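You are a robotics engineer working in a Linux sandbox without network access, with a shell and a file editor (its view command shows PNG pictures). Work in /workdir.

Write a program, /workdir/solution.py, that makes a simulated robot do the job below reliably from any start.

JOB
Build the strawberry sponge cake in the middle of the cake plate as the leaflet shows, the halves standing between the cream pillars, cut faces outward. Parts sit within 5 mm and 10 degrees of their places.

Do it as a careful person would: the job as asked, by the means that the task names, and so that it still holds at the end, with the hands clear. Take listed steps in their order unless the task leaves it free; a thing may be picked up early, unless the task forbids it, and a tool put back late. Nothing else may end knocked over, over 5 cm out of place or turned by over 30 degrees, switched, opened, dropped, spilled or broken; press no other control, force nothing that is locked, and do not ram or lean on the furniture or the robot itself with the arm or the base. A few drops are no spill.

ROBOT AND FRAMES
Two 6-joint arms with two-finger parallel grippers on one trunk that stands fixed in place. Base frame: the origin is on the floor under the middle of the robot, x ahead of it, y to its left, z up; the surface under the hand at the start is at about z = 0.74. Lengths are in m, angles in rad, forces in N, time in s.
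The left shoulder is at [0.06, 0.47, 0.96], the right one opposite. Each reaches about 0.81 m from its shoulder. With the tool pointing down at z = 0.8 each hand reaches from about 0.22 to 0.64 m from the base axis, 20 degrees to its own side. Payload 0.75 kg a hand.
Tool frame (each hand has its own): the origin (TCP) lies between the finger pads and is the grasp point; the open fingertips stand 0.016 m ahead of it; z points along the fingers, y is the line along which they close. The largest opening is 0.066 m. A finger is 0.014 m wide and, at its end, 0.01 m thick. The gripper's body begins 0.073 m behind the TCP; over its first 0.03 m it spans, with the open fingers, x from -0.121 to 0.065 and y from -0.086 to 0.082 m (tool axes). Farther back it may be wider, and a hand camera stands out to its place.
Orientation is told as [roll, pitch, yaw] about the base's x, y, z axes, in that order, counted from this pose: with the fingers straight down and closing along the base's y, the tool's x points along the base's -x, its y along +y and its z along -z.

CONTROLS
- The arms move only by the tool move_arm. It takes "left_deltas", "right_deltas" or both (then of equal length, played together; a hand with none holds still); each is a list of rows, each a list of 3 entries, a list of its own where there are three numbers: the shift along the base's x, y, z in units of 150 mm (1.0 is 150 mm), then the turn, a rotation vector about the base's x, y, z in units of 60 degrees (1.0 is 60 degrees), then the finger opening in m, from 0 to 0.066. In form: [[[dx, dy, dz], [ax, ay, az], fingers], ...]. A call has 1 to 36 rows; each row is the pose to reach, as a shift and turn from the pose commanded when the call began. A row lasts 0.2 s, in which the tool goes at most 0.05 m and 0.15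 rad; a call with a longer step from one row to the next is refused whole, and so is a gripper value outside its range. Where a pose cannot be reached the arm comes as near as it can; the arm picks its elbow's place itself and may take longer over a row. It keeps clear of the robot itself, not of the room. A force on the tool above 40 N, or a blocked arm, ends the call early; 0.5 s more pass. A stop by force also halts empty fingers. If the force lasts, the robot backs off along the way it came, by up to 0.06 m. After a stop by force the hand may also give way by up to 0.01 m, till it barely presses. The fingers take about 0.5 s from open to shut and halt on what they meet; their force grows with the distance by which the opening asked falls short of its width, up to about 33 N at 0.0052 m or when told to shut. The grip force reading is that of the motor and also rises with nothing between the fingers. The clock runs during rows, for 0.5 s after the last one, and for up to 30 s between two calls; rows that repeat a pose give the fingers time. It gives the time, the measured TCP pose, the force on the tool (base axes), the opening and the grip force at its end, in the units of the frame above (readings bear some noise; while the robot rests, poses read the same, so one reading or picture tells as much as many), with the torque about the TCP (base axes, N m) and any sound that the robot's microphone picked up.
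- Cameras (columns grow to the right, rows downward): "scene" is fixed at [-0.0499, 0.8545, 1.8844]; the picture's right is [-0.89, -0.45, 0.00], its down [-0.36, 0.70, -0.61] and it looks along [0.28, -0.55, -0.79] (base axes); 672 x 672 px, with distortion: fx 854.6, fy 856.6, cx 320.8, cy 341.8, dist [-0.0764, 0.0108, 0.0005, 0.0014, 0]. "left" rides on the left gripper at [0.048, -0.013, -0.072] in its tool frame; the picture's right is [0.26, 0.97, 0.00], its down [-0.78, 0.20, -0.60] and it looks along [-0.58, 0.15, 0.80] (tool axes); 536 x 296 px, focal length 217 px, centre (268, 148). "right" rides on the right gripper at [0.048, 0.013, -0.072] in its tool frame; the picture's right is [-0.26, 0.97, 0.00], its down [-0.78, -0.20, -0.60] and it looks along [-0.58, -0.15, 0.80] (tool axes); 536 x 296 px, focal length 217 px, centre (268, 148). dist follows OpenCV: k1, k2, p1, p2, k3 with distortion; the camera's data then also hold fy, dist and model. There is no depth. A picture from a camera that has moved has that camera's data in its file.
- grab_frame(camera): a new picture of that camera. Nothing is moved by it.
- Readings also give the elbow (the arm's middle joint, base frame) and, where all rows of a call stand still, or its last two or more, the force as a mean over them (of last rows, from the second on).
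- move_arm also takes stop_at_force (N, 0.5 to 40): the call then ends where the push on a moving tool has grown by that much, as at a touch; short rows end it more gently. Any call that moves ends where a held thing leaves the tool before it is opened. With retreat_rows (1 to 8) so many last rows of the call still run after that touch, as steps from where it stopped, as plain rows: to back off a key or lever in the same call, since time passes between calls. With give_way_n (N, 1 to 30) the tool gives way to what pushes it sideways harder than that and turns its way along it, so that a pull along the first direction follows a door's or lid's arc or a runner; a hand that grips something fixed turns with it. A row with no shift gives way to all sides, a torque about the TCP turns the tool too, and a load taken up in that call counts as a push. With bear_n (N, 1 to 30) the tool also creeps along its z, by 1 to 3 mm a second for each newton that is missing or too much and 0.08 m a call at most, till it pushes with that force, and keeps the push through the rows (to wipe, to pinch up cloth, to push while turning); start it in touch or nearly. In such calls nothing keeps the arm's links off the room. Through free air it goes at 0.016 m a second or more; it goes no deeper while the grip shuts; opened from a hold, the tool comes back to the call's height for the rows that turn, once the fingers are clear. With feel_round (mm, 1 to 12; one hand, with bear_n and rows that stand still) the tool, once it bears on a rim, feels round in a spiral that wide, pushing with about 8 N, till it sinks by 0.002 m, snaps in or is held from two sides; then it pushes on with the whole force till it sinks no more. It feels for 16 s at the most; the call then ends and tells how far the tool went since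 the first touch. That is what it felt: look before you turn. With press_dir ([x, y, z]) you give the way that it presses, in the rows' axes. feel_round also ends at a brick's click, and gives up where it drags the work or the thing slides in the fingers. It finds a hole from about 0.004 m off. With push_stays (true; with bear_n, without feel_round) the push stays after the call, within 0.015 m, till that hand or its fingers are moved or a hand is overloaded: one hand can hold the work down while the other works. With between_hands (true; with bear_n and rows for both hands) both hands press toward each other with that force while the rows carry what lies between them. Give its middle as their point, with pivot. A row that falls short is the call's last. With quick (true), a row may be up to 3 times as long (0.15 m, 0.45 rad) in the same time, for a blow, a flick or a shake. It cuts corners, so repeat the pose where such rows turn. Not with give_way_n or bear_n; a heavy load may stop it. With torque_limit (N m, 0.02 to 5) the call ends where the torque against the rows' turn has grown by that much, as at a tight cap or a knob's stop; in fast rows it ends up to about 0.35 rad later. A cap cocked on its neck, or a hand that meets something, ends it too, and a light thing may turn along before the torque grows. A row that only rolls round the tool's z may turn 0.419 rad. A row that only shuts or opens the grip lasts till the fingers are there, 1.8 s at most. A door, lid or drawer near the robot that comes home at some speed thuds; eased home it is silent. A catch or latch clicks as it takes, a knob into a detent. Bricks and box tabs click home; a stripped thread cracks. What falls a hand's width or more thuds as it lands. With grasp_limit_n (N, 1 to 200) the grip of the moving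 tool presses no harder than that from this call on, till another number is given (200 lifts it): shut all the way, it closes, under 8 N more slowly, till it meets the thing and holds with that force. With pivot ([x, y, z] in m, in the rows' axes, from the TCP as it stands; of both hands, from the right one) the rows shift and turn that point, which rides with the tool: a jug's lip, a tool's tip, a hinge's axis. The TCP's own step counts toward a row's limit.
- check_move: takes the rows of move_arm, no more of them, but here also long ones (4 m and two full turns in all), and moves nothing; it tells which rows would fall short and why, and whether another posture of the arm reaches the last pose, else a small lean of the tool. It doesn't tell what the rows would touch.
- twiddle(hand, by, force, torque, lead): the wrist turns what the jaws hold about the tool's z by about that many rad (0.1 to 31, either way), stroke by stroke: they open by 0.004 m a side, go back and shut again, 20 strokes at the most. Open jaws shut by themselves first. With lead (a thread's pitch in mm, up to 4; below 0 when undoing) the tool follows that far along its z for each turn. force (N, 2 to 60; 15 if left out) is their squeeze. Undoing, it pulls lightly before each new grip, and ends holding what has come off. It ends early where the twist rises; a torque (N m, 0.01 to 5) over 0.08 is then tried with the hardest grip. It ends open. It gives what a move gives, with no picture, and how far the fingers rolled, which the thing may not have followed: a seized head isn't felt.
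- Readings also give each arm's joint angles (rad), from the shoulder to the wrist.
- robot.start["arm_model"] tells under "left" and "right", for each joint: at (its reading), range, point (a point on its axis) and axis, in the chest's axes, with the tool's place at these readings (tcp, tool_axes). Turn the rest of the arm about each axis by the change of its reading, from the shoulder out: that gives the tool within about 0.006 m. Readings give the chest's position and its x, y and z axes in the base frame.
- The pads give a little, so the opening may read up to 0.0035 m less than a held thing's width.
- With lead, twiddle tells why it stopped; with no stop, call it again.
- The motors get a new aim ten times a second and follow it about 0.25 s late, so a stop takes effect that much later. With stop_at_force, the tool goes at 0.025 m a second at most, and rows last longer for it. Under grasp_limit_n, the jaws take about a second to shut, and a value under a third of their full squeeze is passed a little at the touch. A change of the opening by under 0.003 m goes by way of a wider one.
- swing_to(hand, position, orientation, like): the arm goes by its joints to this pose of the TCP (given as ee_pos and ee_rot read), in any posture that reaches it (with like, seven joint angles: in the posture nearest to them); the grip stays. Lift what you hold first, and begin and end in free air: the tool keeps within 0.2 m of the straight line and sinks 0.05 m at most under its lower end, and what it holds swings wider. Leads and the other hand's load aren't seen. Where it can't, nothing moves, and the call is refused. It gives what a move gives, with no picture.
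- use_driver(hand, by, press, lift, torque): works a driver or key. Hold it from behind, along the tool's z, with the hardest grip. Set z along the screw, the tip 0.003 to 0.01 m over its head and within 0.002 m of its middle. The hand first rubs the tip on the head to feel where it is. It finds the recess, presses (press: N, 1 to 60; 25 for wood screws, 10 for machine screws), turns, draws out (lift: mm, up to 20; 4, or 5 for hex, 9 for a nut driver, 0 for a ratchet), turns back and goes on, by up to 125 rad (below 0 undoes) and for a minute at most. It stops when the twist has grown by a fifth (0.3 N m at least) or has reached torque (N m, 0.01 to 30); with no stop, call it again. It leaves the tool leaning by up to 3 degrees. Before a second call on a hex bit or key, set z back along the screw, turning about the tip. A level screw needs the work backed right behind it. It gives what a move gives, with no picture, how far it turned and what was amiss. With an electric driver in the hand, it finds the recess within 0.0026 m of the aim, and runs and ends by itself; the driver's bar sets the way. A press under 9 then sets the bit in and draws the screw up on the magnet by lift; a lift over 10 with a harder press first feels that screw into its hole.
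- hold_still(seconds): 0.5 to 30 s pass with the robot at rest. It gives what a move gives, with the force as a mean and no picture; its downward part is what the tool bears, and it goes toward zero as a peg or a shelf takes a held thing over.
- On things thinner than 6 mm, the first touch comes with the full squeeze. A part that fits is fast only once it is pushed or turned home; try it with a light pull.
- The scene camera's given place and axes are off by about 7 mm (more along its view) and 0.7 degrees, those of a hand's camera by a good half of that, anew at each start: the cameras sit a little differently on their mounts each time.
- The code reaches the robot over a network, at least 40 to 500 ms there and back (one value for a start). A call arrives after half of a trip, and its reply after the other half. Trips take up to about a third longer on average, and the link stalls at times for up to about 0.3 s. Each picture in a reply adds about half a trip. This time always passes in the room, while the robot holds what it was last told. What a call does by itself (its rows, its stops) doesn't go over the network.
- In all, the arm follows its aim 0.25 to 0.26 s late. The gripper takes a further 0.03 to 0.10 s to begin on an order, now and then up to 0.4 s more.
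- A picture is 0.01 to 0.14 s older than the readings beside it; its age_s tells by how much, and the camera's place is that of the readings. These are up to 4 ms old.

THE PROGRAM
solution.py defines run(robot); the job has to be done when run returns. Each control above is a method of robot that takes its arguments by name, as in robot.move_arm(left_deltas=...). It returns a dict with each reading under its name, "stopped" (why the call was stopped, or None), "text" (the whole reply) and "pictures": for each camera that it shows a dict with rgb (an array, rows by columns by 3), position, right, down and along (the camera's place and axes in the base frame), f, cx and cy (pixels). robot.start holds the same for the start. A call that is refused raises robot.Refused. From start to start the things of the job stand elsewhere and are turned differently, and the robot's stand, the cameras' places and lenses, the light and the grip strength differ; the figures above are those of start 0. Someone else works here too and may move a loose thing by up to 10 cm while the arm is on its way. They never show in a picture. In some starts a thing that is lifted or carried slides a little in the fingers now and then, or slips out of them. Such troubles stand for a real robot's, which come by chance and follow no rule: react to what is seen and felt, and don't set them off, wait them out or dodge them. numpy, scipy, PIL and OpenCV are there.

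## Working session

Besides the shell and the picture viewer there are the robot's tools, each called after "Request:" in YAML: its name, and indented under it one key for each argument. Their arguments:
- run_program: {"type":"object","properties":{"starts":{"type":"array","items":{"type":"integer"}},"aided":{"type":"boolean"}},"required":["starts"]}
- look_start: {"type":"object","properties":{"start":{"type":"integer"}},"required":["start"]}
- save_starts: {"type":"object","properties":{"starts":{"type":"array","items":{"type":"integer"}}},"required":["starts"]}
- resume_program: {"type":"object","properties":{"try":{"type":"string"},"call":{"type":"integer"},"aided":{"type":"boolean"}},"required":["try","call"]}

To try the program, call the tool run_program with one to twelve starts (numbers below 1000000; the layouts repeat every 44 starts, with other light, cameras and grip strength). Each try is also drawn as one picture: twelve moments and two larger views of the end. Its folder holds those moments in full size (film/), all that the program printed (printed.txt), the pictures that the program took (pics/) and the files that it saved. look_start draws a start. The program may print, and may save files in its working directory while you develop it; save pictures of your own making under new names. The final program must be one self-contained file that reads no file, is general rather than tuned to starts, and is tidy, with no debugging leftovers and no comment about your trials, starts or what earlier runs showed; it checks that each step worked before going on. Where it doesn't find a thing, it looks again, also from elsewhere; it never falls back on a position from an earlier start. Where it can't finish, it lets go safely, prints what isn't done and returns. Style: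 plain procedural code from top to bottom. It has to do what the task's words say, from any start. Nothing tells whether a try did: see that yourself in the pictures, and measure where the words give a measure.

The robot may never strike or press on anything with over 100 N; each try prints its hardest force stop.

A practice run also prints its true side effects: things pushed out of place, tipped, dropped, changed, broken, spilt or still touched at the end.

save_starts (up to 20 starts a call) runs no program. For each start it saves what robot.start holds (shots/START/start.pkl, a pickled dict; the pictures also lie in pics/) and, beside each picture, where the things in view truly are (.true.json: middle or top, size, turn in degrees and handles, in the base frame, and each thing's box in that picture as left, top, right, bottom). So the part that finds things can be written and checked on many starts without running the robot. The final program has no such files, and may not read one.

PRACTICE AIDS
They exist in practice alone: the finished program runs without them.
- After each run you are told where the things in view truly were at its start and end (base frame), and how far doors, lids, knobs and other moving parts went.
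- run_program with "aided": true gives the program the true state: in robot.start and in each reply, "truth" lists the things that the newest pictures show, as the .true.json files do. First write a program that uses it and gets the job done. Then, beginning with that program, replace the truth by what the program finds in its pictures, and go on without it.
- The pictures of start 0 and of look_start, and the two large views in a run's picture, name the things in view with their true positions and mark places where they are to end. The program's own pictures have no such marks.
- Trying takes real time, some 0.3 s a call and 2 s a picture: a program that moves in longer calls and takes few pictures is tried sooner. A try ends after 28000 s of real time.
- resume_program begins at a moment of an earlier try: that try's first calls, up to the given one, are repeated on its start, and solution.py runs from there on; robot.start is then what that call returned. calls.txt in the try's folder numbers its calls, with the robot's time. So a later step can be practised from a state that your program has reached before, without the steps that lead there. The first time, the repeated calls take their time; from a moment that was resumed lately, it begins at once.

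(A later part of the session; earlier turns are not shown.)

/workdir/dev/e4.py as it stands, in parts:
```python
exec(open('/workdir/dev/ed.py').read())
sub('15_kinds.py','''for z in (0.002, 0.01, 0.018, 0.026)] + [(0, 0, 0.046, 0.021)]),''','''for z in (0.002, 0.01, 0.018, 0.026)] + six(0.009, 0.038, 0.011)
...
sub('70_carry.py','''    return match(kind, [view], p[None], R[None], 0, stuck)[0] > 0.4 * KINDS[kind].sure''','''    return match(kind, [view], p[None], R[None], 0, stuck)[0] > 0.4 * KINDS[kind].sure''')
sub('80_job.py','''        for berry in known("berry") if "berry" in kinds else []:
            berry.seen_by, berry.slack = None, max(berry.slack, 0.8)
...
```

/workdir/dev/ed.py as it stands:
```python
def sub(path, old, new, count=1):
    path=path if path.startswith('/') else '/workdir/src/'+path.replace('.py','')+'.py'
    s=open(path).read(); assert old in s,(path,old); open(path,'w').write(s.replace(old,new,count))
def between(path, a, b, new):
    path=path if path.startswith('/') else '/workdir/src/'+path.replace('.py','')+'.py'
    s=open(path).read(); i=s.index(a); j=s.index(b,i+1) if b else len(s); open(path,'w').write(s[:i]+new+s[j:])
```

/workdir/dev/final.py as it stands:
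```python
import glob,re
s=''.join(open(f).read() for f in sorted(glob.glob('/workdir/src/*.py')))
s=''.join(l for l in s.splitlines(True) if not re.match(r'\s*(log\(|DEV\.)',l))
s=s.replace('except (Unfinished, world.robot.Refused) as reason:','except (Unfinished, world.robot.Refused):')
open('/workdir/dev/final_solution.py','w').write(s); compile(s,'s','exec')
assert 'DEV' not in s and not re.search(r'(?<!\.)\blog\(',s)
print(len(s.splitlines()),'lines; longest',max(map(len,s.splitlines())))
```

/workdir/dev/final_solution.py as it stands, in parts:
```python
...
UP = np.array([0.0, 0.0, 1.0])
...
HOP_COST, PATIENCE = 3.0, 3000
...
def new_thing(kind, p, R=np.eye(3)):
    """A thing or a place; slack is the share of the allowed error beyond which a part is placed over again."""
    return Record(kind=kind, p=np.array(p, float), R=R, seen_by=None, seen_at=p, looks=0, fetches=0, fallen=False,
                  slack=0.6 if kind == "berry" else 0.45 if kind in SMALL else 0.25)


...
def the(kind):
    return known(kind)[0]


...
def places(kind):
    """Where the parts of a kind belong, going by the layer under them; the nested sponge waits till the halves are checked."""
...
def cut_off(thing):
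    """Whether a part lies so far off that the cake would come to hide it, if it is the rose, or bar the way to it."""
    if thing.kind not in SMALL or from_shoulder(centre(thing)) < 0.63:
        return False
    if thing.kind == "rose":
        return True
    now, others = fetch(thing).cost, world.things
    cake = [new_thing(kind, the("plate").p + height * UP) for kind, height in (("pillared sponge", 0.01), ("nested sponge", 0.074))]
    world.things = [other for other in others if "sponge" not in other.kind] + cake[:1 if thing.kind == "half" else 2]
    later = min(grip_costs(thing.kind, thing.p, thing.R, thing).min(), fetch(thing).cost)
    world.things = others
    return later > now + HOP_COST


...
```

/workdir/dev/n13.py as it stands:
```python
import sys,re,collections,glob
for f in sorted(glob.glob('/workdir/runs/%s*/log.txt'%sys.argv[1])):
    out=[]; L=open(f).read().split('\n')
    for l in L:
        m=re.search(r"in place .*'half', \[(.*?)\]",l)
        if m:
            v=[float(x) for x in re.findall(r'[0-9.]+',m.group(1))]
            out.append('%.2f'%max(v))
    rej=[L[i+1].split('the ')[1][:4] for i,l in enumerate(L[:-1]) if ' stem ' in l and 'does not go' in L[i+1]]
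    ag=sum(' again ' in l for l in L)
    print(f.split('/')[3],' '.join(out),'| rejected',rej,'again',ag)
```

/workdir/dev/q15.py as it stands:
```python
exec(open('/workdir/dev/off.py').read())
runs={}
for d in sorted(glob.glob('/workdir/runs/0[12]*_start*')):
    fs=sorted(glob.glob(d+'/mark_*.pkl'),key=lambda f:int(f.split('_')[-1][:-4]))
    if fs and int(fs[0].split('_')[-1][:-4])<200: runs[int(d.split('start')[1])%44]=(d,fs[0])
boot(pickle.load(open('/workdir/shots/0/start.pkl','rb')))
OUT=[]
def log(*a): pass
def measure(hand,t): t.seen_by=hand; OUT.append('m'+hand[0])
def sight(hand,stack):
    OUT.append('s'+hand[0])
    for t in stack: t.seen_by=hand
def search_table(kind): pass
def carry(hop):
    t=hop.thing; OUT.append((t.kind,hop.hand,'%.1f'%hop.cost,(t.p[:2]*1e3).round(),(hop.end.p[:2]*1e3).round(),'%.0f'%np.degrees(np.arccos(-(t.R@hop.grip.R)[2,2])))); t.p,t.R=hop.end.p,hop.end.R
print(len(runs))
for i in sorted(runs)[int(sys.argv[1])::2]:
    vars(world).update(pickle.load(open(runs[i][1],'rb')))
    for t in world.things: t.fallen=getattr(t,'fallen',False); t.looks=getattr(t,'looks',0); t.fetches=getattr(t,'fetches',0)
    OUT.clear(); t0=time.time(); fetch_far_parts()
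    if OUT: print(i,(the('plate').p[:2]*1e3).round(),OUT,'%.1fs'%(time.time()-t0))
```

```bash
cd /workdir; cat > /tmp/e5.py <<'E'
exec(open('/workdir/dev/ed.py').read())
sub('80_job.py','''    cake = [new_thing(kind, the("plate").p + height * UP) for kind, height in (("pillared sponge", 0.01), ("nested sponge", 0.074))]
''','''    cake = places("pillared sponge") + [new_thing("nested sponge", the("plate").p + 0.074 * UP)]
''')
E
python3 /tmp/e5.py; python3 dev/final.py; python3 dev/unused.py; grep -n -i "log(\|DEV\|truth\|open(\|start [0-9]\|trial\|print(" dev/final_solution.py; for r in runs/029_*; do echo $(basename $r) $(grep -h "LOST\|DEAD END" $r/log.txt | sed 's/  */ /g' | cut -d' ' -f1,4- | tr '\n' ';' | cut -c1-420); done; python3 dev/n13.py 029 | tail -14 | cut -c1-220
```

```text
1971 lines; longest 128
unused top {'run'}
unused fields set()
long []
530:    light = np.log(picture["rgb"].astype(np.float32) + 12)
1969:        print("Not done: %s. Reason: %s." % (", ".join(STEPS[STEPS.index(world.step):]), reason))
029_start314
029_start315
029_start321 1108.9 LOST the fingers cannot get round the rose;
029_start322
029_start323 1522.1 LOST a berry is not where it was;
029_start330 110 LOST the berry is not held as it should be;
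029_start334
029_start337
029_start349 97 LOST the berry has moved; 100 LOST a berry is not where it was;
029_start350 50 LOST the half is not held as it should be; 134 DEAD END the half cannot be gripped and brought to its place;1029.6 DEAD END the half cannot be gripped and brought to its place;1139.0 LOST the half has moved;1160.2 LOST the half has moved;1181.1 LOST the half has moved;1202.0 LOST the half has moved;1223.6 LOST the half has moved;1232.7 DEAD END the half cannot be gripped and brought to its place;
029_start354
029_start394 50 LOST the half is not held as it should be; 134 DEAD END the half cannot be gripped and brought to its place;1119.4 DEAD END the half cannot be gripped and brought to its place;1300.4 DEAD END the half cannot be gripped and brought to its place;
029_start314 0.90 0.61 | rejected [] again 5
029_start315 0.74 0.59 | rejected [] again 1
029_start321 0.35 | rejected [] again 2
029_start322 0.45 | rejected [] again 8
029_start323 0.73 0.57 | rejected [] again 6
029_start330 0.36 | rejected [] again 0
029_start334 1.95 0.49 | rejected [] again 3
029_start337 0.43 | rejected [] again 2
029_start349 0.25 | rejected [] again 3
029_start350  | rejected [] again 1
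029_start354 0.81 0.62 | rejected [] again 3
029_start394  | rejected [] again 1
```

```bash
cd /workdir; sed -n '/^def fetch(thing)/,/^def eased/p;/^def cut_off/,/^def review/p' dev/final_solution.py; grep -h "STOPPED" runs/029_*/log.txt | grep -v "held thing" | cut -c1-150
```

```text
def fetch(thing):
    """A hop that brings a small part nearer, held anyhow, for when no proper hold gets at it.

    The fingers go as deep as they can, past the part's axis, or the round back of a half would squeeze out of them.
    """
    headings, tilts = np.radians(np.meshgrid(np.arange(0, 360, 10), np.r_[0:45:7.5, 45:58:2.5]))
    R, here = attitude(headings, tilts), centre(thing)
    to_axis = np.maximum(0, outward(headings) @ thing.R @ (middle(thing.kind) * (-1, -1, 0)))
    width = 2 * length((KINDS[thing.kind].bodies[0][1] - middle(thing.kind))[:, :2]).max() - 0.008
    grip, spots, options = Record(width=width, opening=min(WIDEST, width + 0.016), play=0.8 * width), free_spots(thing), []
    remote = 20 * np.maximum(0, from_shoulder(spots) - 0.55)
    for hand, shallow in product(HANDS, np.linspace(0, 1, 4)):
        pinch = PINCH + 0.2 * width * shallow
        tool_p = here + 1.3 * (1 - shallow) * to_axis[..., None] * outward(headings) - pinch * R[..., 2]
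        taking = (pose_costs(hand, tool_p, R, grip, posts(thing))
                  + 3 * (R[..., 1] @ thing.R[:, 2]) ** 2 + shallow * (3 + 1500 * to_axis))
        for k in np.argsort(remote + 9 * (length((spots - SHOULDER[hand])[:, :2]) > 0.66), kind="stable")[:6]:
            there = spots[k] + (here[2] - floor_under(here)) * UP
            leaving = pose_costs(hand, there - pinch * R[..., 2], R, grip, posts(thing)) + remote[k]
            swing = wrap(headings[:, None] - headings[..., None])
            costs = taking[..., None] + leaving[:, None] + 0.3 * np.abs(swing)
            best = np.unravel_index(costs.argmin(), costs.shape)
            options.append((costs[best], hand, tool_p[best[:2]], R[best[:2]], there, turn(2, swing[best])))
    if not options:
        return Record(thing=thing, cost=np.inf)
    cost, hand, p, R, there, swing = min(options, key=lambda option: option[0])
    grip.p, grip.R = thing.R.T @ (p - thing.p), thing.R.T @ R
    end = new_thing(thing.kind, there + swing @ (thing.p - here), swing @ thing.R)
    return Record(thing=thing, hand=hand, grip=grip, end=end, goal=None, turns=None,
                  cost=cost + (2 + 2 * thing.fetches) * HOP_COST)


def eased(hop, loose, goals):
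def cut_off(thing):
    """Whether a part lies so far off that the cake would come to hide it, if it is the rose, or bar the way to it."""
    if thing.kind not in SMALL or from_shoulder(centre(thing)) < 0.63:
        return False
    if thing.kind == "rose":
        return True
    now, others = fetch(thing).cost, world.things
    cake = places("pillared sponge") + [new_thing("nested sponge", the("plate").p + 0.074 * UP)]
    world.things = [other for other in others if "sponge" not in other.kind] + cake[:1 if thing.kind == "half" else 2]
    later = min(grip_costs(thing.kind, thing.p, thing.R, thing).min(), fetch(thing).cost)
    world.things = others
    return later > now + HOP_COST


def brings_nearer(hop):
    return np.isfinite(hop.cost) and from_shoulder(centre(hop.end)) < from_shoulder(centre(hop.thing)) - 0.02


def fetch_far_parts():
    """Brings nearer what the cake would cut off."""
    count = len(world.things)
    for _ in range(12):
        try:
            if len(world.things) < count:
                look_over_table()
            search_table("rose")
            count, hops = len(world.things), [fetch(thing) for thing in world.things if cut_off(thing)]
            hops = [hop for hop in hops if brings_nearer(hop) or not hop.thing.seen_by]
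            if not hops:
                return
            work(hops[0], [hops[0].thing])
        except Lost as setback:
            recover(setback)


def review(kinds, leeway):
 250.6   478   50 STOPPED stopped in row 2 (left hand): the force on the tool passed its limit at 40 N (the readings are from after the stop); the com
 222.2   421   38 STOPPED stopped in row 2 (right hand): the force on the tool passed its limit at 40 N (the readings are from after the stop); the co
 681.9  1117   82 STOPPED stopped in row 4 (right hand): the force on the tool passed its limit at 40 N (the readings are from after the stop); the co
 262.1   466   38 STOPPED stopped in row 2 (left hand): the force on the tool passed its limit at 40 N (the readings are from after the stop); the com
 293.5   518   39 STOPPED stopped in row 5 (left hand): the force on the tool passed its limit at 40 N (the readings are from after the stop); the com
 938.2  1482   90 STOPPED stopped in row 2 (left hand): the force on the tool passed its limit at 40 N (the readings are from after the stop); the com
 881.7  1423  104 STOPPED stopped in row 5 (right hand): the force on the tool passed its limit at 40 N (the readings are from after the stop); the co
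 252.3   474   61 STOPPED stopped in row 5 (left hand): the force on the tool passed its limit at 40 N (the readings are from after the stop); the com
```

```bash
cd /workdir; cat > /tmp/e6.py <<'E'
exec(open('/workdir/dev/ed.py').read())
sub('80_job.py','    return later > now + HOP_COST','    return np.isinf(later) or later > now + HOP_COST')
E
python3 /tmp/e6.py; (python3 dev/q15.py 0 > /tmp/a0 2>&1 &  python3 dev/q15.py 1 > /tmp/a1 2>&1; wait); cat /tmp/a0 /tmp/a1 | sort -n | cut -c1-250; python3 dev/simjob.py 3 7 12 2>&1 | tail -3; python3 dev/final.py; python3 dev/unused.py; cp dev/final_solution.py solution.py; cp -r src dev/old/src_031; python3 -c "import solution; print(solution.run)"
```

```text
42 [544. -43.] ['mr'] 36.5s
43
43
3 0.57 0.59 SL0 hL0 hL1 hL1 hL1 SLt hL2 hL>! hL0 NR1 bR1 bR1 bR1 bR1 bR1 bR1 pL1 44s
7 0.62 0.60 SL1 hL0 hL1 hL3 SRt hL1 hL2 SLt hL>! hL1 NR1 bR1 bR2 bR1 bR1 bR1 bR1 pL1 45s
12 0.65 0.71 SL1 SL> hL1 hL1 hL2 SLt hL1 hL2 SLt hL> hL2 SL2 NR2 bR2 bR> bL2 bR2 bR> bL1 bR2 bR3 pL2 40s
1971 lines; longest 128
unused top {'run'}
unused fields set()
long []
<function run at 0x7f6e83274360>
```

Request:
run_program:
  starts: [441,445,449,452,458,462,465,469,473,477,480,482]
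  aided: false

```text
start 441: the program ran to its end; ended at 1714 s after 780 calls; force stops 0; side effects: none; picture: runs/031_start441/film.png
truly, at the start (base frame, m): cake plate middle [0.49, -0.031, 0.745], turned 12.0 degrees; pillared sponge middle [0.585, 0.265, 0.806], turned -90.0 degrees; nested sponge middle [0.58, -0.383, 0.797], turned -93.0 degrees; strawberry half middle [0.414, 0.283, 0.76], turned 14.0 degrees; strawberry half middle [0.531, 0.46, 0.756], turned 60.0 degrees; strawberry half middle [0.329, 0.316, 0.756], turned -128.0 degrees; strawberry half middle [0.461, 0.231, 0.76], turned -68.0 degrees; strawberry half middle [0.481, 0.384, 0.76], turned 71.0 degrees; strawberry half middle [0.562, 0.144, 0.76], turned -165.0 degrees; hulled strawberry middle [0.364, -0.485, 0.76], turned -139.0 degrees; hulled strawberry middle [0.378, -0.403, 0.76], turned -46.0 degrees; hulled strawberry middle [0.381, -0.337, 0.76], turned 1.0 degrees; hulled strawberry middle [0.442, -0.472, 0.76], turned 48.0 degrees; hulled strawberry middle [0.444, -0.406, 0.76], turned 95.0 degrees; hulled strawberry middle [0.447, -0.34, 0.76], turned 142.0 degrees; flower pick middle [0.484, 0.166, 0.787], turned -90.0 degrees
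truly, at the end (base frame, m): cake plate middle [0.49, -0.031, 0.745], turned 12.0 degrees; pillared sponge middle [0.491, -0.031, 0.782], turned 90.0 degrees; nested sponge middle [0.49, -0.03, 0.837], turned -90.0 degrees; hulled strawberry middle [0.462, -0.08, 0.86], turned -138.0 degrees; hulled strawberry middle [0.433, -0.031, 0.86], turned -45.0 degrees; hulled strawberry middle [0.517, -0.079, 0.86], turned -13.0 degrees; hulled strawberry middle [0.462, 0.019, 0.86], turned 47.0 degrees; hulled strawberry middle [0.519, 0.019, 0.86], turned 81.0 degrees; hulled strawberry middle [0.546, -0.03, 0.86], turned 127.0 degrees; sugar rose middle [0.489, -0.03, 0.873], turned -150.0 degrees; topping tray middle [0.505, -0.38, 0.757], turned -93.0 degrees

start 445: the program ran to its end; ended at 1289 s after 664 calls; force stops 0; side effects: none; picture: runs/031_start445/film.png
truly, at the start (base frame, m): cake plate middle [0.367, 0.014, 0.745], turned 1.0 degrees; pillared sponge middle [0.485, 0.315, 0.806], turned -90.0 degrees; nested sponge middle [0.465, -0.261, 0.797], turned -90.0 degrees; strawberry half middle [0.353, 0.441, 0.76], turned -46.0 degrees; strawberry half middle [0.467, 0.206, 0.76], turned -133.0 degrees; strawberry half middle [0.558, 0.2, 0.76], turned -165.0 degrees; strawberry half middle [0.289, 0.508, 0.756], turned 114.0 degrees; strawberry half middle [0.28, 0.205, 0.76], turned -34.0 degrees; strawberry half middle [0.345, 0.242, 0.76], turned -167.0 degrees; hulled strawberry middle [0.265, -0.355, 0.76], turned -90.0 degrees; hulled strawberry middle [0.265, -0.289, 0.76], turned -43.0 degrees; hulled strawberry middle [0.265, -0.223, 0.76], turned 4.0 degrees; hulled strawberry middle [0.331, -0.356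, 0.76], turned 51.0 degrees; hulled strawberry middle [0.331, -0.29, 0.76], turned 98.0 degrees; hulled strawberry middle [0.331, -0.224, 0.76], turned 145.0 degrees; flower pick middle [0.384, 0.216, 0.787], turned -90.0 degrees
truly, at the end (base frame, m): cake plate middle [0.367, 0.014, 0.745], turned 1.0 degrees; pillared sponge middle [0.367, 0.015, 0.782], turned 90.0 degrees; nested sponge middle [0.367, 0.015, 0.837], turned -90.0 degrees; strawberry half middle [0.312, 0.045, 0.796], turned 150.0 degrees; hulled strawberry middle [0.341, 0.064, 0.86], turned -108.0 degrees; hulled strawberry middle [0.338, -0.032, 0.86], turned -43.0 degrees; hulled strawberry middle [0.397, 0.062, 0.86], turned -27.0 degrees; hulled strawberry middle [0.31, 0.015, 0.86], turned 51.0 degrees; hulled strawberry middle [0.394, -0.033, 0.86], turned 97.0 degrees; hulled strawberry middle [0.423, 0.013, 0.86], turned 115.0 degrees; flower pick middle [0.367, 0.015, 0.831], turned -90.0 degrees; sugar rose middle [0.368, 0.015, 0.873], turned -82.0 degrees; filling tray middle [0.41, 0.315, 0.757], turned -90.0 degrees; topping tray middle [0.39, -0.261, 0.757], turned -90.0 degrees

start 449: the program ran to its end; ended at 1268 s after 697 calls; force stops 0; side effects: none; picture: runs/031_start449/film.png
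truly, at the start (base frame, m): cake plate middle [0.498, 0.092, 0.745], turned 1.0 degrees; pillared sponge middle [0.585, 0.365, 0.806], turned -90.0 degrees; nested sponge middle [0.572, -0.235, 0.797], turned -86.0 degrees; strawberry half middle [0.36, 0.568, 0.756], turned -48.0 degrees; strawberry half middle [0.397, 0.313, 0.76], turned 18.0 degrees; strawberry half middle [0.536, 0.545, 0.756], turned 69.0 degrees; strawberry half middle [0.316, 0.307, 0.756], turned -89.0 degrees; strawberry half middle [0.361, 0.458, 0.76], turned 168.0 degrees; strawberry half middle [0.477, 0.551, 0.756], turned 176.0 degrees; hulled strawberry middle [0.379, -0.343, 0.76], turned -86.0 degrees; hulled strawberry middle [0.374, -0.277, 0.76], turned -39.0 degrees; hulled strawberry middle [0.37, -0.211, 0.76], turned 8.0 degrees; hulled strawberry middle [0.444, -0.339, 0.76], turned 55.0 degrees; hulled strawberry middle [0.44, -0.273, 0.76], turned 102.0 degrees; hulled strawberry middle [0.436, -0.207, 0.76], turned 149.0 degrees; flower pick middle [0.484, 0.266, 0.787], turned -90.0 degrees
truly, at the end (base frame, m): cake plate middle [0.498, 0.092, 0.745], turned 1.0 degrees; pillared sponge middle [0.498, 0.093, 0.782], turned 30.0 degrees; nested sponge middle [0.499, 0.093, 0.837], turned -90.0 degrees; strawberry half middle [0.499, 0.03, 0.796], turned -90.0 degrees; strawberry half middle [0.444, 0.063, 0.796], turned -149.0 degrees; strawberry half middle [0.552, 0.062, 0.796], turned -30.0 degrees; hulled strawberry middle [0.527, 0.14, 0.86], turned -89.0 degrees; hulled strawberry middle [0.556, 0.092, 0.86], turned -23.0 degrees; hulled strawberry middle [0.472, 0.14, 0.86], turned 38.0 degrees; hulled strawberry middle [0.526, 0.044, 0.86], turned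 25.0 degrees; hulled strawberry middle [0.47, 0.044, 0.86], turned 87.0 degrees; hulled strawberry middle [0.442, 0.092, 0.86], turned 59.0 degrees; flower pick middle [0.499, 0.093, 0.831], turned -93.0 degrees; sugar rose middle [0.499, 0.094, 0.873], turned -61.0 degrees; filling tray middle [0.51, 0.365, 0.757], turned -90.0 degrees

start 452: the program ran to its end; ended at 1359 s after 783 calls; force stops 0; side effects: none; picture: runs/031_start452/film.png
truly, at the start (base frame, m): cake plate middle [0.551, 0.045, 0.745], turned -1.0 degrees; pillared sponge middle [0.585, 0.365, 0.806], turned -90.0 degrees; nested sponge middle [0.585, -0.245, 0.797], turned -90.0 degrees; strawberry half middle [0.411, 0.573, 0.756], turned 101.0 degrees; strawberry half middle [0.334, 0.514, 0.756], turned -159.0 degrees; strawberry half middle [0.477, 0.354, 0.76], turned 36.0 degrees; strawberry half middle [0.369, 0.369, 0.76], turned -98.0 degrees; strawberry half middle [0.64, 0.24, 0.76], turned 135.0 degrees; strawberry half middle [0.424, 0.285, 0.76], turned 64.0 degrees; hulled strawberry middle [0.385, -0.34, 0.76], turned -90.0 degrees; hulled strawberry middle [0.385, -0.274, 0.76], turned -43.0 degrees; hulled strawberry middle [0.385, -0.208, 0.76], turned 4.0 degrees; hulled strawberry middle [0.451, -0.34, 0.76], turned 51.0 degrees; hulled strawberry middle [0.463, -0.275, 0.76], turned -172.0 degrees; hulled strawberry middle [0.451, -0.208, 0.76], turned 145.0 degrees; flower pick middle [0.484, 0.266, 0.787], turned -90.0 degrees
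truly, at the end (base frame, m): cake plate middle [0.551, 0.045, 0.745], turned -1.0 degrees; pillared sponge middle [0.551, 0.045, 0.782], turned 90.0 degrees; nested sponge middle [0.554, 0.045, 0.837], turned -91.0 degrees; hulled strawberry middle [0.497, 0.045, 0.86], turned -136.0 degrees; hulled strawberry middle [0.609, 0.043, 0.86], turned 1.0 degrees; hulled strawberry middle [0.526, 0.094, 0.86], turned 3.0 degrees; hulled strawberry middle [0.582, 0.093, 0.86], turned 50.0 degrees; hulled strawberry middle [0.526, -0.005, 0.86], turned 172.0 degrees; hulled strawberry middle [0.581, -0.005, 0.86], turned 116.0 degrees; flower pick middle [0.553, 0.045, 0.831], turned -89.0 degrees; sugar rose middle [0.554, 0.045, 0.873], turned -29.0 degrees; filling tray middle [0.51, 0.365, 0.757], turned -90.0 degrees

start 458: the program ran to its end; ended at 1054 s after 623 calls; force stops 0; side effects: none; picture: runs/031_start458/film.png
truly, at the start (base frame, m): cake plate middle [0.456, -0.035, 0.745], turned -1.0 degrees; pillared sponge middle [0.469, 0.269, 0.806], turned -93.0 degrees; nested sponge middle [0.485, -0.345, 0.797], turned -90.0 degrees; strawberry half middle [0.334, 0.28, 0.76], turned -4.0 degrees; strawberry half middle [0.349, 0.347, 0.76], turned 26.0 degrees; strawberry half middle [0.344, 0.469, 0.756], turned -120.0 degrees; strawberry half middle [0.444, 0.395, 0.76], turned -106.0 degrees; strawberry half middle [0.469, 0.143, 0.76], turned 125.0 degrees; strawberry half middle [0.386, 0.396, 0.76], turned -120.0 degrees; hulled strawberry middle [0.285, -0.44, 0.76], turned -90.0 degrees; hulled strawberry middle [0.285, -0.374, 0.76], turned -43.0 degrees; hulled strawberry middle [0.285, -0.308, 0.76],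 turned 4.0 degrees; hulled strawberry middle [0.351, -0.44, 0.76], turned 51.0 degrees; hulled strawberry middle [0.351, -0.374, 0.76], turned 98.0 degrees; hulled strawberry middle [0.351, -0.308, 0.76], turned 145.0 degrees; flower pick middle [0.363, 0.176, 0.787], turned -93.0 degrees
truly, at the end (base frame, m): cake plate middle [0.456, -0.035, 0.745], turned -1.0 degrees; pillared sponge middle [0.456, -0.034, 0.782], turned 28.0 degrees; nested sponge middle [0.456, -0.034, 0.837], turned -93.0 degrees; strawberry half middle [0.402, 0.0, 0.796], turned 148.0 degrees; strawberry half middle [0.459, 0.028, 0.796], turned 89.0 degrees; hulled strawberry middle [0.424, -0.082, 0.86], turned -90.0 degrees; hulled strawberry middle [0.485, 0.013, 0.86], turned -43.0 degrees; hulled strawberry middle [0.4, -0.033, 0.86], turned 5.0 degrees; hulled strawberry middle [0.481, -0.085, 0.86], turned 50.0 degrees; hulled strawberry middle [0.431, 0.015, 0.86], turned 82.0 degrees; hulled strawberry middle [0.511, -0.038, 0.86], turned 99.0 degrees; flower pick middle [0.455, -0.035, 0.831], turned -71.0 degrees; sugar rose middle [0.454, -0.035, 0.873], turned -107.0 degrees; topping tray middle [0.41, -0.345, 0.757], turned -90.0 degrees; filling tray middle [0.394, 0.274, 0.757], turned -93.0 degrees

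start 462: the program ran to its end; ended at 1502 s after 863 calls; force stops 0; side effects: none; picture: runs/031_start462/film.png
truly, at the start (base frame, m): cake plate middle [0.428, 0.011, 0.745], turned 7.0 degrees; pillared sponge middle [0.535, 0.315, 0.806], turned -90.0 degrees; nested sponge middle [0.52, -0.342, 0.797], turned -93.0 degrees; strawberry half middle [0.276, 0.22, 0.756], turned 8.0 degrees; strawberry half middle [0.353, 0.503, 0.756], turned 101.0 degrees; strawberry half middle [0.608, 0.195, 0.76], turned -10.0 degrees; strawberry half middle [0.37, 0.391, 0.76], turned -162.0 degrees; strawberry half middle [0.61, 0.108, 0.756], turned -23.0 degrees; strawberry half middle [0.416, 0.413, 0.76], turned -23.0 degrees; hulled strawberry middle [0.315, -0.426, 0.76], turned -93.0 degrees; hulled strawberry middle [0.319, -0.36, 0.76], turned -46.0 degrees; hulled strawberry middle [0.323, -0.294, 0.76], turned 1.0 degrees; hulled strawberry middle [0.381, -0.429, 0.76], turned 48.0 degrees; hulled strawberry middle [0.385, -0.363, 0.76], turned 95.0 degrees; hulled strawberry middle [0.389, -0.298, 0.76], turned 142.0 degrees; flower pick middle [0.434, 0.216, 0.787], turned -90.0 degrees
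truly, at the end (base frame, m): cake plate middle [0.428, 0.011, 0.745], turned 7.0 degrees; pillared sponge middle [0.428, 0.012, 0.782], turned 29.0 degrees; nested sponge middle [0.428, 0.011, 0.837], turned -91.0 degrees; strawberry half middle [0.431, 0.075, 0.796], turned 89.0 degrees; strawberry half middle [0.374, 0.043, 0.796], turned 145.0 degrees; hulled strawberry middle [0.402, 0.061, 0.86], turned -91.0 degrees; hulled strawberry middle [0.373, 0.012, 0.86], turned -46.0 degrees; hulled strawberry middle [0.399, -0.039, 0.86], turned 0.0 degrees; hulled strawberry middle [0.457, 0.058, 0.86], turned 30.0 degrees; hulled strawberry middle [0.457, -0.039, 0.86], turned 95.0 degrees; hulled strawberry middle [0.485, 0.01, 0.86], turned 96.0 degrees; flower pick middle [0.428, 0.011, 0.831], turned -91.0 degrees; sugar rose middle [0.427, 0.011, 0.873], turned 27.0 degrees; topping tray middle [0.445, -0.338, 0.757], turned -93.0 degrees; filling tray middle [0.46, 0.315, 0.757], turned -90.0 degrees

start 465: the program ran to its end; ended at 1807 s after 985 calls; force stops 2, the hardest at 40 N; side effects: none; picture: runs/031_start465/film.png
truly, at the start (base frame, m): cake plate middle [0.613, 0.052, 0.745], turned -95.0 degrees; pillared sponge middle [0.685, 0.365, 0.806], turned -90.0 degrees; nested sponge middle [0.685, -0.245, 0.797], turned -90.0 degrees; strawberry half middle [0.435, 0.543, 0.756], turned -17.0 degrees; strawberry half middle [0.416, 0.287, 0.756], turned -107.0 degrees; strawberry half middle [0.419, 0.38, 0.756], turned 129.0 degrees; strawberry half middle [0.48, 0.252, 0.76], turned 5.0 degrees; strawberry half middle [0.527, 0.254, 0.76], turned 70.0 degrees; strawberry half middle [0.626, 0.542,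 0.756], turned -20.0 degrees; hulled strawberry middle [0.485, -0.34, 0.76], turned -90.0 degrees; hulled strawberry middle [0.485, -0.274, 0.76], turned -43.0 degrees; hulled strawberry middle [0.485, -0.208, 0.76], turned 4.0 degrees; hulled strawberry middle [0.551, -0.34, 0.76], turned 51.0 degrees; hulled strawberry middle [0.551, -0.274, 0.76], turned 98.0 degrees; hulled strawberry middle [0.551, -0.208, 0.76], turned 145.0 degrees; flower pick middle [0.584, 0.266, 0.787], turned -90.0 degrees
truly, at the end (base frame, m): cake plate middle [0.613, 0.052, 0.745], turned -95.0 degrees; pillared sponge middle [0.613, 0.051, 0.782], turned 90.0 degrees; nested sponge middle [0.612, 0.051, 0.837], turned -90.0 degrees; strawberry half middle [0.559, 0.083, 0.796], turned 151.0 degrees; strawberry half middle [0.613, 0.114, 0.796], turned 91.0 degrees; strawberry half middle [0.561, 0.019, 0.796], turned -150.0 degrees; hulled strawberry middle [0.585, 0.099, 0.86], turned -105.0 degrees; hulled strawberry middle [0.639, 0.1, 0.86], turned -43.0 degrees; hulled strawberry middle [0.557, 0.052, 0.86], turned 64.0 degrees; hulled strawberry middle [0.64, 0.004, 0.86], turned 21.0 degrees; hulled strawberry middle [0.583, 0.004, 0.86], turned 53.0 degrees; hulled strawberry middle [0.668, 0.053, 0.86], turned 131.0 degrees; flower pick middle [0.612, 0.052, 0.831], turned -77.0 degrees; sugar rose middle [0.612, 0.052, 0.873], turned 92.0 degrees

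start 469: the program ran to its end; ended at 1738 s after 916 calls; force stops 1, the hardest at 46 N; side effects: none; picture: runs/031_start469/film.png
truly, at the start (base frame, m): cake plate middle [0.518, -0.119, 0.745], turned 0.0 degrees; pillared sponge middle [0.635, 0.215, 0.806], turned -90.0 degrees; nested sponge middle [0.633, -0.398, 0.797], turned -90.0 degrees; strawberry half middle [0.623, 0.107, 0.76], turned 104.0 degrees; strawberry half middle [0.391, 0.025, 0.756], turned -156.0 degrees; strawberry half middle [0.692, 0.106, 0.76], turned 130.0 degrees; strawberry half middle [0.478, 0.277, 0.76], turned 63.0 degrees; strawberry half middle [0.502, 0.193, 0.76], turned 77.0 degrees; strawberry half middle [0.423, 0.12, 0.76], turned -165.0 degrees; hulled strawberry middle [0.432, -0.492, 0.76], turned -90.0 degrees; hulled strawberry middle [0.433, -0.426, 0.76], turned -43.0 degrees; hulled strawberry middle [0.446, -0.369, 0.76], turned 101.0 degrees; hulled strawberry middle [0.498, -0.492, 0.76], turned 51.0 degrees; hulled strawberry middle [0.499, -0.426, 0.76], turned 98.0 degrees; hulled strawberry middle [0.499, -0.36, 0.76], turned 145.0 degrees; flower pick middle [0.534, 0.116, 0.787], turned -90.0 degrees
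truly, at the end (base frame, m): cake plate middle [0.518, -0.119, 0.745], turned 0.0 degrees; pillared sponge middle [0.518, -0.118, 0.782], turned 90.0 degrees; nested sponge middle [0.519, -0.119, 0.837], turned -89.0 degrees; hulled strawberry middle [0.462, -0.119, 0.86], turned -86.0 degrees; hulled strawberry middle [0.492, -0.166, 0.86], turned -41.0 degrees; hulled strawberry middle [0.489, -0.07, 0.86], turned 106.0 degrees; hulled strawberry middle [0.575, -0.118, 0.86], turned 50.0 degrees; hulled strawberry middle [0.546, -0.167, 0.86], turned 98.0 degrees; hulled strawberry middle [0.545, -0.07, 0.86], turned 145.0 degrees; flower pick middle [0.518, -0.119, 0.831], turned -120.0 degrees; sugar rose middle [0.518, -0.12, 0.873], turned -122.0 degrees; topping tray middle [0.558, -0.397, 0.757], turned -90.0 degrees

start 473: the program ran to its end; ended at 1198 s after 721 calls; force stops 0; side effects: none; picture: runs/031_start473/film.png
truly, at the start (base frame, m): cake plate middle [0.495, -0.034, 0.745], turned 1.0 degrees; pillared sponge middle [0.585, 0.265, 0.806], turned -90.0 degrees; nested sponge middle [0.585, -0.345, 0.797], turned -90.0 degrees; strawberry half middle [0.48, 0.215, 0.76], turned 27.0 degrees; strawberry half middle [0.365, 0.446, 0.756], turned 133.0 degrees; strawberry half middle [0.311, 0.292, 0.756], turned 176.0 degrees; strawberry half middle [0.33, 0.2, 0.756], turned 133.0 degrees; strawberry half middle [0.434, 0.147, 0.76], turned -100.0 degrees; strawberry half middle [0.556, 0.143, 0.76], turned 7.0 degrees; hulled strawberry middle [0.385, -0.44, 0.76], turned -90.0 degrees; hulled strawberry middle [0.385, -0.374, 0.76], turned -43.0 degrees; hulled strawberry middle [0.385, -0.308, 0.76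], turned 4.0 degrees; hulled strawberry middle [0.451, -0.44, 0.76], turned 51.0 degrees; hulled strawberry middle [0.451, -0.374, 0.76], turned 98.0 degrees; hulled strawberry middle [0.451, -0.308, 0.76], turned 145.0 degrees; flower pick middle [0.484, 0.166, 0.787], turned -90.0 degrees
truly, at the end (base frame, m): cake plate middle [0.495, -0.034, 0.745], turned 1.0 degrees; pillared sponge middle [0.496, -0.034, 0.782], turned 90.0 degrees; nested sponge middle [0.495, -0.032, 0.837], turned -90.0 degrees; hulled strawberry middle [0.468, -0.082, 0.86], turned -90.0 degrees; hulled strawberry middle [0.44, -0.033, 0.86], turned -43.0 degrees; hulled strawberry middle [0.525, -0.081, 0.86], turned -4.0 degrees; hulled strawberry middle [0.467, 0.016, 0.86], turned 50.0 degrees; hulled strawberry middle [0.523, 0.016, 0.86], turned 83.0 degrees; hulled strawberry middle [0.551, -0.033, 0.86], turned 117.0 degrees; sugar rose middle [0.495, -0.032, 0.873], turned 91.0 degrees; topping tray middle [0.51, -0.345, 0.757], turned -90.0 degrees

start 477: the program ran to its end; ended at 1110 s after 667 calls; force stops 0; side effects: none; picture: runs/031_start477/film.png
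truly, at the start (base frame, m): cake plate middle [0.464, -0.097, 0.745], turned -30.0 degrees; pillared sponge middle [0.535, 0.215, 0.806], turned -90.0 degrees; nested sponge middle [0.529, -0.41, 0.797], turned -89.0 degrees; strawberry half middle [0.262, 0.137, 0.756], turned 28.0 degrees; strawberry half middle [0.443, 0.322, 0.76], turned 48.0 degrees; strawberry half middle [0.308, 0.099, 0.76], turned 178.0 degrees; strawberry half middle [0.336, 0.34, 0.76], turned -130.0 degrees; strawberry half middle [0.362, 0.093, 0.76], turned 21.0 degrees; strawberry half middle [0.403, 0.223, 0.76], turned -36.0 degrees; hulled strawberry middle [0.331, -0.509, 0.76], turned -89.0 degrees; hulled strawberry middle [0.33, -0.443, 0.76], turned -42.0 degrees; hulled strawberry middle [0.329, -0.377, 0.76], turned 5.0 degrees; hulled strawberry middle [0.397, -0.508, 0.76], turned 52.0 degrees; hulled strawberry middle [0.396, -0.442, 0.76], turned 99.0 degrees; hulled strawberry middle [0.395, -0.376, 0.76], turned 146.0 degrees; flower pick middle [0.434, 0.116, 0.787], turned -90.0 degrees
truly, at the end (base frame, m): cake plate middle [0.464, -0.097, 0.745], turned -30.0 degrees; pillared sponge middle [0.464, -0.096, 0.782], turned 90.0 degrees; nested sponge middle [0.463, -0.096, 0.837], turned -90.0 degrees; strawberry half middle [0.41, -0.127, 0.796], turned -150.0 degrees; strawberry half middle [0.465, -0.156, 0.796], turned -89.0 degrees; strawberry half middle [0.463, -0.034, 0.796], turned 91.0 degrees; strawberry half middle [0.41, -0.065, 0.796], turned 150.0 degrees; hulled strawberry middle [0.409, -0.096, 0.86], turned -89.0 degrees; hulled strawberry middle [0.492, -0.145, 0.86], turned -42.0 degrees; hulled strawberry middle [0.435, -0.146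, 0.86], turned 5.0 degrees; hulled strawberry middle [0.436, -0.048, 0.86], turned 52.0 degrees; hulled strawberry middle [0.521, -0.097, 0.86], turned 100.0 degrees; hulled strawberry middle [0.492, -0.047, 0.86], turned 116.0 degrees; flower pick middle [0.463, -0.096, 0.831], turned -90.0 degrees; sugar rose middle [0.462, -0.095, 0.873], turned 59.0 degrees; topping tray middle [0.454, -0.412, 0.757], turned -89.0 degrees

start 480: the program ran to its end; ended at 1545 s after 873 calls; force stops 1, the hardest at 40 N; side effects: none; picture: runs/031_start480/film.png
truly, at the start (base frame, m): cake plate middle [0.546, -0.067, 0.745], turned 4.0 degrees; pillared sponge middle [0.635, 0.215, 0.806], turned -90.0 degrees; nested sponge middle [0.635, -0.395, 0.797], turned -90.0 degrees; strawberry half middle [0.429, 0.279, 0.76], turned -8.0 degrees; strawberry half middle [0.681, 0.103, 0.76], turned 123.0 degrees; strawberry half middle [0.517, 0.253, 0.76], turned 59.0 degrees; strawberry half middle [0.537, 0.373, 0.756], turned 83.0 degrees; strawberry half middle [0.362, 0.198, 0.756], turned 48.0 degrees; strawberry half middle [0.458, 0.207, 0.76], turned -90.0 degrees; hulled strawberry middle [0.435, -0.49, 0.76], turned -90.0 degrees; hulled strawberry middle [0.435, -0.424, 0.76], turned -43.0 degrees; hulled strawberry middle [0.435, -0.358, 0.76], turned 4.0 degrees; hulled strawberry middle [0.501, -0.49, 0.76], turned 51.0 degrees; hulled strawberry middle [0.501, -0.424, 0.76], turned 98.0 degrees; hulled strawberry middle [0.501, -0.358, 0.76], turned 145.0 degrees; flower pick middle [0.534, 0.116, 0.787], turned -90.0 degrees
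truly, at the end (base frame, m): cake plate middle [0.546, -0.067, 0.745], turned 4.0 degrees; pillared sponge middle [0.546, -0.068, 0.782], turned -31.0 degrees; nested sponge middle [0.546, -0.068, 0.837], turned -90.0 degrees; hulled strawberry middle [0.49, -0.068, 0.86], turned -90.0 degrees; hulled strawberry middle [0.517, -0.116, 0.86], turned -43.0 degrees; hulled strawberry middle [0.572, -0.117, 0.86], turned 5.0 degrees; hulled strawberry middle [0.517, -0.02, 0.86], turned 51.0 degrees; hulled strawberry middle [0.601, -0.069, 0.86], turned 104.0 degrees; hulled strawberry middle [0.573, -0.021, 0.86], turned 115.0 degrees; sugar rose middle [0.546, -0.068, 0.873], turned -15.0 degrees; topping tray middle [0.56, -0.395, 0.757], turned -90.0 degrees

start 482: the program ran to its end; ended at 1663 s after 890 calls; force stops 0; side effects: none; picture: runs/031_start482/film.png
truly, at the start (base frame, m): cake plate middle [0.537, -0.041, 0.745], turned 2.0 degrees; pillared sponge middle [0.635, 0.265, 0.806], turned -90.0 degrees; nested sponge middle [0.635, -0.345, 0.797], turned -90.0 degrees; strawberry half middle [0.362, 0.288, 0.756], turned 22.0 degrees; strawberry half middle [0.698, 0.162, 0.76], turned 88.0 degrees; strawberry half middle [0.409, 0.437, 0.756], turned -49.0 degrees; strawberry half middle [0.469, 0.462, 0.756], turned 84.0 degrees; strawberry half middle [0.408, 0.137, 0.76], turned 80.0 degrees; strawberry half middle [0.687, -0.097, 0.756], turned 79.0 degrees; hulled strawberry middle [0.435, -0.44, 0.76], turned -90.0 degrees; hulled strawberry middle [0.435, -0.374, 0.76], turned -43.0 degrees; hulled strawberry middle [0.435, -0.308, 0.76], turned 4.0 degrees; hulled strawberry middle [0.483, -0.432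, 0.76], turned 150.0 degrees; hulled strawberry middle [0.501, -0.374, 0.76], turned 98.0 degrees; hulled strawberry middle [0.501, -0.309, 0.76], turned 146.0 degrees; flower pick middle [0.536, 0.165, 0.787], turned -90.0 degrees
truly, at the end (base frame, m): cake plate middle [0.537, -0.041, 0.745], turned 2.0 degrees; pillared sponge middle [0.538, -0.041, 0.782], turned 30.0 degrees; nested sponge middle [0.538, -0.041, 0.837], turned -90.0 degrees; strawberry half middle [0.538, 0.019, 0.796], turned 89.0 degrees; strawberry half middle [0.484, -0.011, 0.796], turned 149.0 degrees; hulled strawberry middle [0.51, -0.088, 0.86], turned -90.0 degrees; hulled strawberry middle [0.565, -0.088, 0.86], turned -58.0 degrees; hulled strawberry middle [0.592, -0.041, 0.86], turned -26.0 degrees; hulled strawberry middle [0.481, -0.042, 0.86], turned 150.0 degrees; hulled strawberry middle [0.51, 0.006, 0.86], turned 88.0 degrees; hulled strawberry middle [0.566, 0.008, 0.86], turned 86.0 degrees; flower pick middle [0.538, -0.041, 0.831], turned -89.0 degrees; sugar rose middle [0.538, -0.041, 0.873], turned 20.0 degrees
```

```bash
cd /workdir; ls runs/031_start441 runs/031_start441/film; ls runs/031_start441/pics | wc -l; ls runs/031_start441/pics | tail -4; cat runs/031_*/printed.txt | head; cmp solution.py dev/final_solution.py && echo same; cat > /tmp/m.py <<'E'
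import numpy as np
# plate, pillared, nested yaw, nested, halves, berries, pick, rose (mm)
R={441:((490,-31),(491,-31,90),(490,-30,-90),[],[(462,-80),(433,-31),(517,-79),(462,19),(519,19),(546,-30)],None,(489,-30)),
445:((367,14),(367,15,90),(367,15,-90),[(312,45,150)],[(341,64),(338,-32),(397,62),(310,15),(394,-33),(423,13)],(367,15),(368,15)),
449:((498,92),(498,93,30),(499,93,-90),[(499,30,-90),(444,63,-149),(552,62,-30)],[(527,140),(556,92),(472,140),(526,44),(470,44),(442,92)],(499,93),(499,94)),
452:((551,45),(551,45,90),(554,45,-91),[],[(497,45),(609,43),(526,94),(582,93),(526,-5),(581,-5)],(553,45),(554,45)),
458:((456,-35),(456,-34,28),(456,-34,-93),[(402,0,148),(459,28,89)],[(424,-82),(485,13),(400,-33),(481,-85),(431,15),(511,-38)],(455,-35),(454,-35)),
462:((428,11),(428,12,29),(428,11,-91),[(431,75,89),(374,43,145)],[(402,61),(373,12),(399,-39),(457,58),(457,-39),(485,10)],(428,11),(427,11)),
465:((613,52),(613,51,90),(612,51,-90),[(559,83,151),(613,114,91),(561,19,-150)],[(585,99),(639,100),(557,52),(640,4),(583,4),(668,53)],(612,52),(612,52)),
469:((518,-119),(518,-118,90),(519,-119,-89),[],[(462,-119),(492,-166),(489,-70),(575,-118),(546,-167),(545,-70)],(518,-119),(518,-120)),
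473:((495,-34),(496,-34,90),(495,-32,-90),[],[(468,-82),(440,-33),(525,-81),(467,16),(523,16),(551,-33)],None,(495,-32)),
477:((464,-97),(464,-96,90),(463,-96,-90),[(410,-127,-150),(465,-156,-89),(463,-34,91),(410,-65,150)],[(409,-96),(492,-145),(435,-146),(436,-48),(521,-97),(492,-47)],(463,-96),(462,-95)),
480:((546,-67),(546,-68,-31),(546,-68,-90),[],[(490,-68),(517,-116),(572,-117),(517,-20),(601,-69),(573,-21)],None,(546,-68)),
482:((537,-41),(538,-41,30),(538,-41,-90),[(538,19,89),(484,-11,149)],[(510,-88),(565,-88),(592,-41),(481,-42),(510,6),(566,8)],(538,-41),(538,-41))}
z=lambda p:complex(*p[:2]); w=lambda a,m:(a+m/2)%m-m/2
for s,(c,P,N,H,B,pk,ro) in R.items():
    c=z(c); hs=np.radians(P[2]+60*np.arange(6)); bs=np.radians(N[2]+30+60*np.arange(6))
    h=[(np.abs(z(x)-c-61.5*np.exp(1j*hs)).min(),abs(w(x[2]-P[2],60))) for x in H]
    print(s,'sponges %.1f %.1f twist %d'%(abs(z(P)-c),abs(z(N)-c),w(P[2]-N[2],60)),'halves',len(H),np.round(np.max(h,0),1) if h else '-','berries %.1f'%max(np.abs(z(x)-c-56*np.exp(1j*bs)).min() for x in B),'pick',pk and round(abs(z(pk)-c),1),'rose %.1f'%abs(z(ro)-c))
E
python3 /tmp/m.py; python3 -c "
from PIL import Image; print(Image.open('/workdir/runs/031_start441/film.png').size)"
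```

```text
runs/031_start441:
calls.txt
film
film.png
pics
printed.txt
solution.py

runs/031_start441/film:
00_0s.png
01_47s.png
02_106s.png
03_176s.png
04_281s.png
05_402s.png
06_622s.png
07_856s.png
08_1058s.png
09_1246s.png
10_1535s.png
11_1714s.png
406
836_left.json
836_left.png
840_left.json
840_left.png
same
441 sponges 1.0 1.0 twist 0 halves 0 - berries 1.8 pick None rose 1.4
445 sponges 1.0 1.0 twist 0 halves 1 [1.8 0. ] berries 2.7 pick 1.0 rose 1.4
449 sponges 1.0 1.4 twist 0 halves 3 [1.9 1. ] berries 2.1 pick 1.4 rose 2.2
452 sponges 0.0 3.0 twist 1 halves 0 - berries 4.3 pick 2.0 rose 3.0
458 sponges 1.0 1.0 twist 1 halves 2 [3. 1.] berries 1.8 pick 1.0 rose 2.0
462 sponges 1.0 0.0 twist 0 halves 2 [3.2 4. ] berries 2.1 pick 0.0 rose 1.0
465 sponges 1.0 1.4 twist 0 halves 3 [2.6 1. ] berries 2.1 pick 1.0 rose 1.0
469 sponges 1.0 1.0 twist -1 halves 0 - berries 2.3 pick 0.0 rose 1.0
473 sponges 1.0 2.0 twist 0 halves 0 - berries 2.5 pick None rose 2.0
477 sponges 1.0 1.4 twist 0 halves 4 [2.7 1. ] berries 1.5 pick 1.4 rose 2.8
480 sponges 1.0 1.0 twist -1 halves 0 - berries 2.7 pick None rose 1.0
482 sponges 1.0 1.0 twist 0 halves 2 [1.8 1. ] berries 1.8 pick 1.0 rose 1.0
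(1280, 1000)
```

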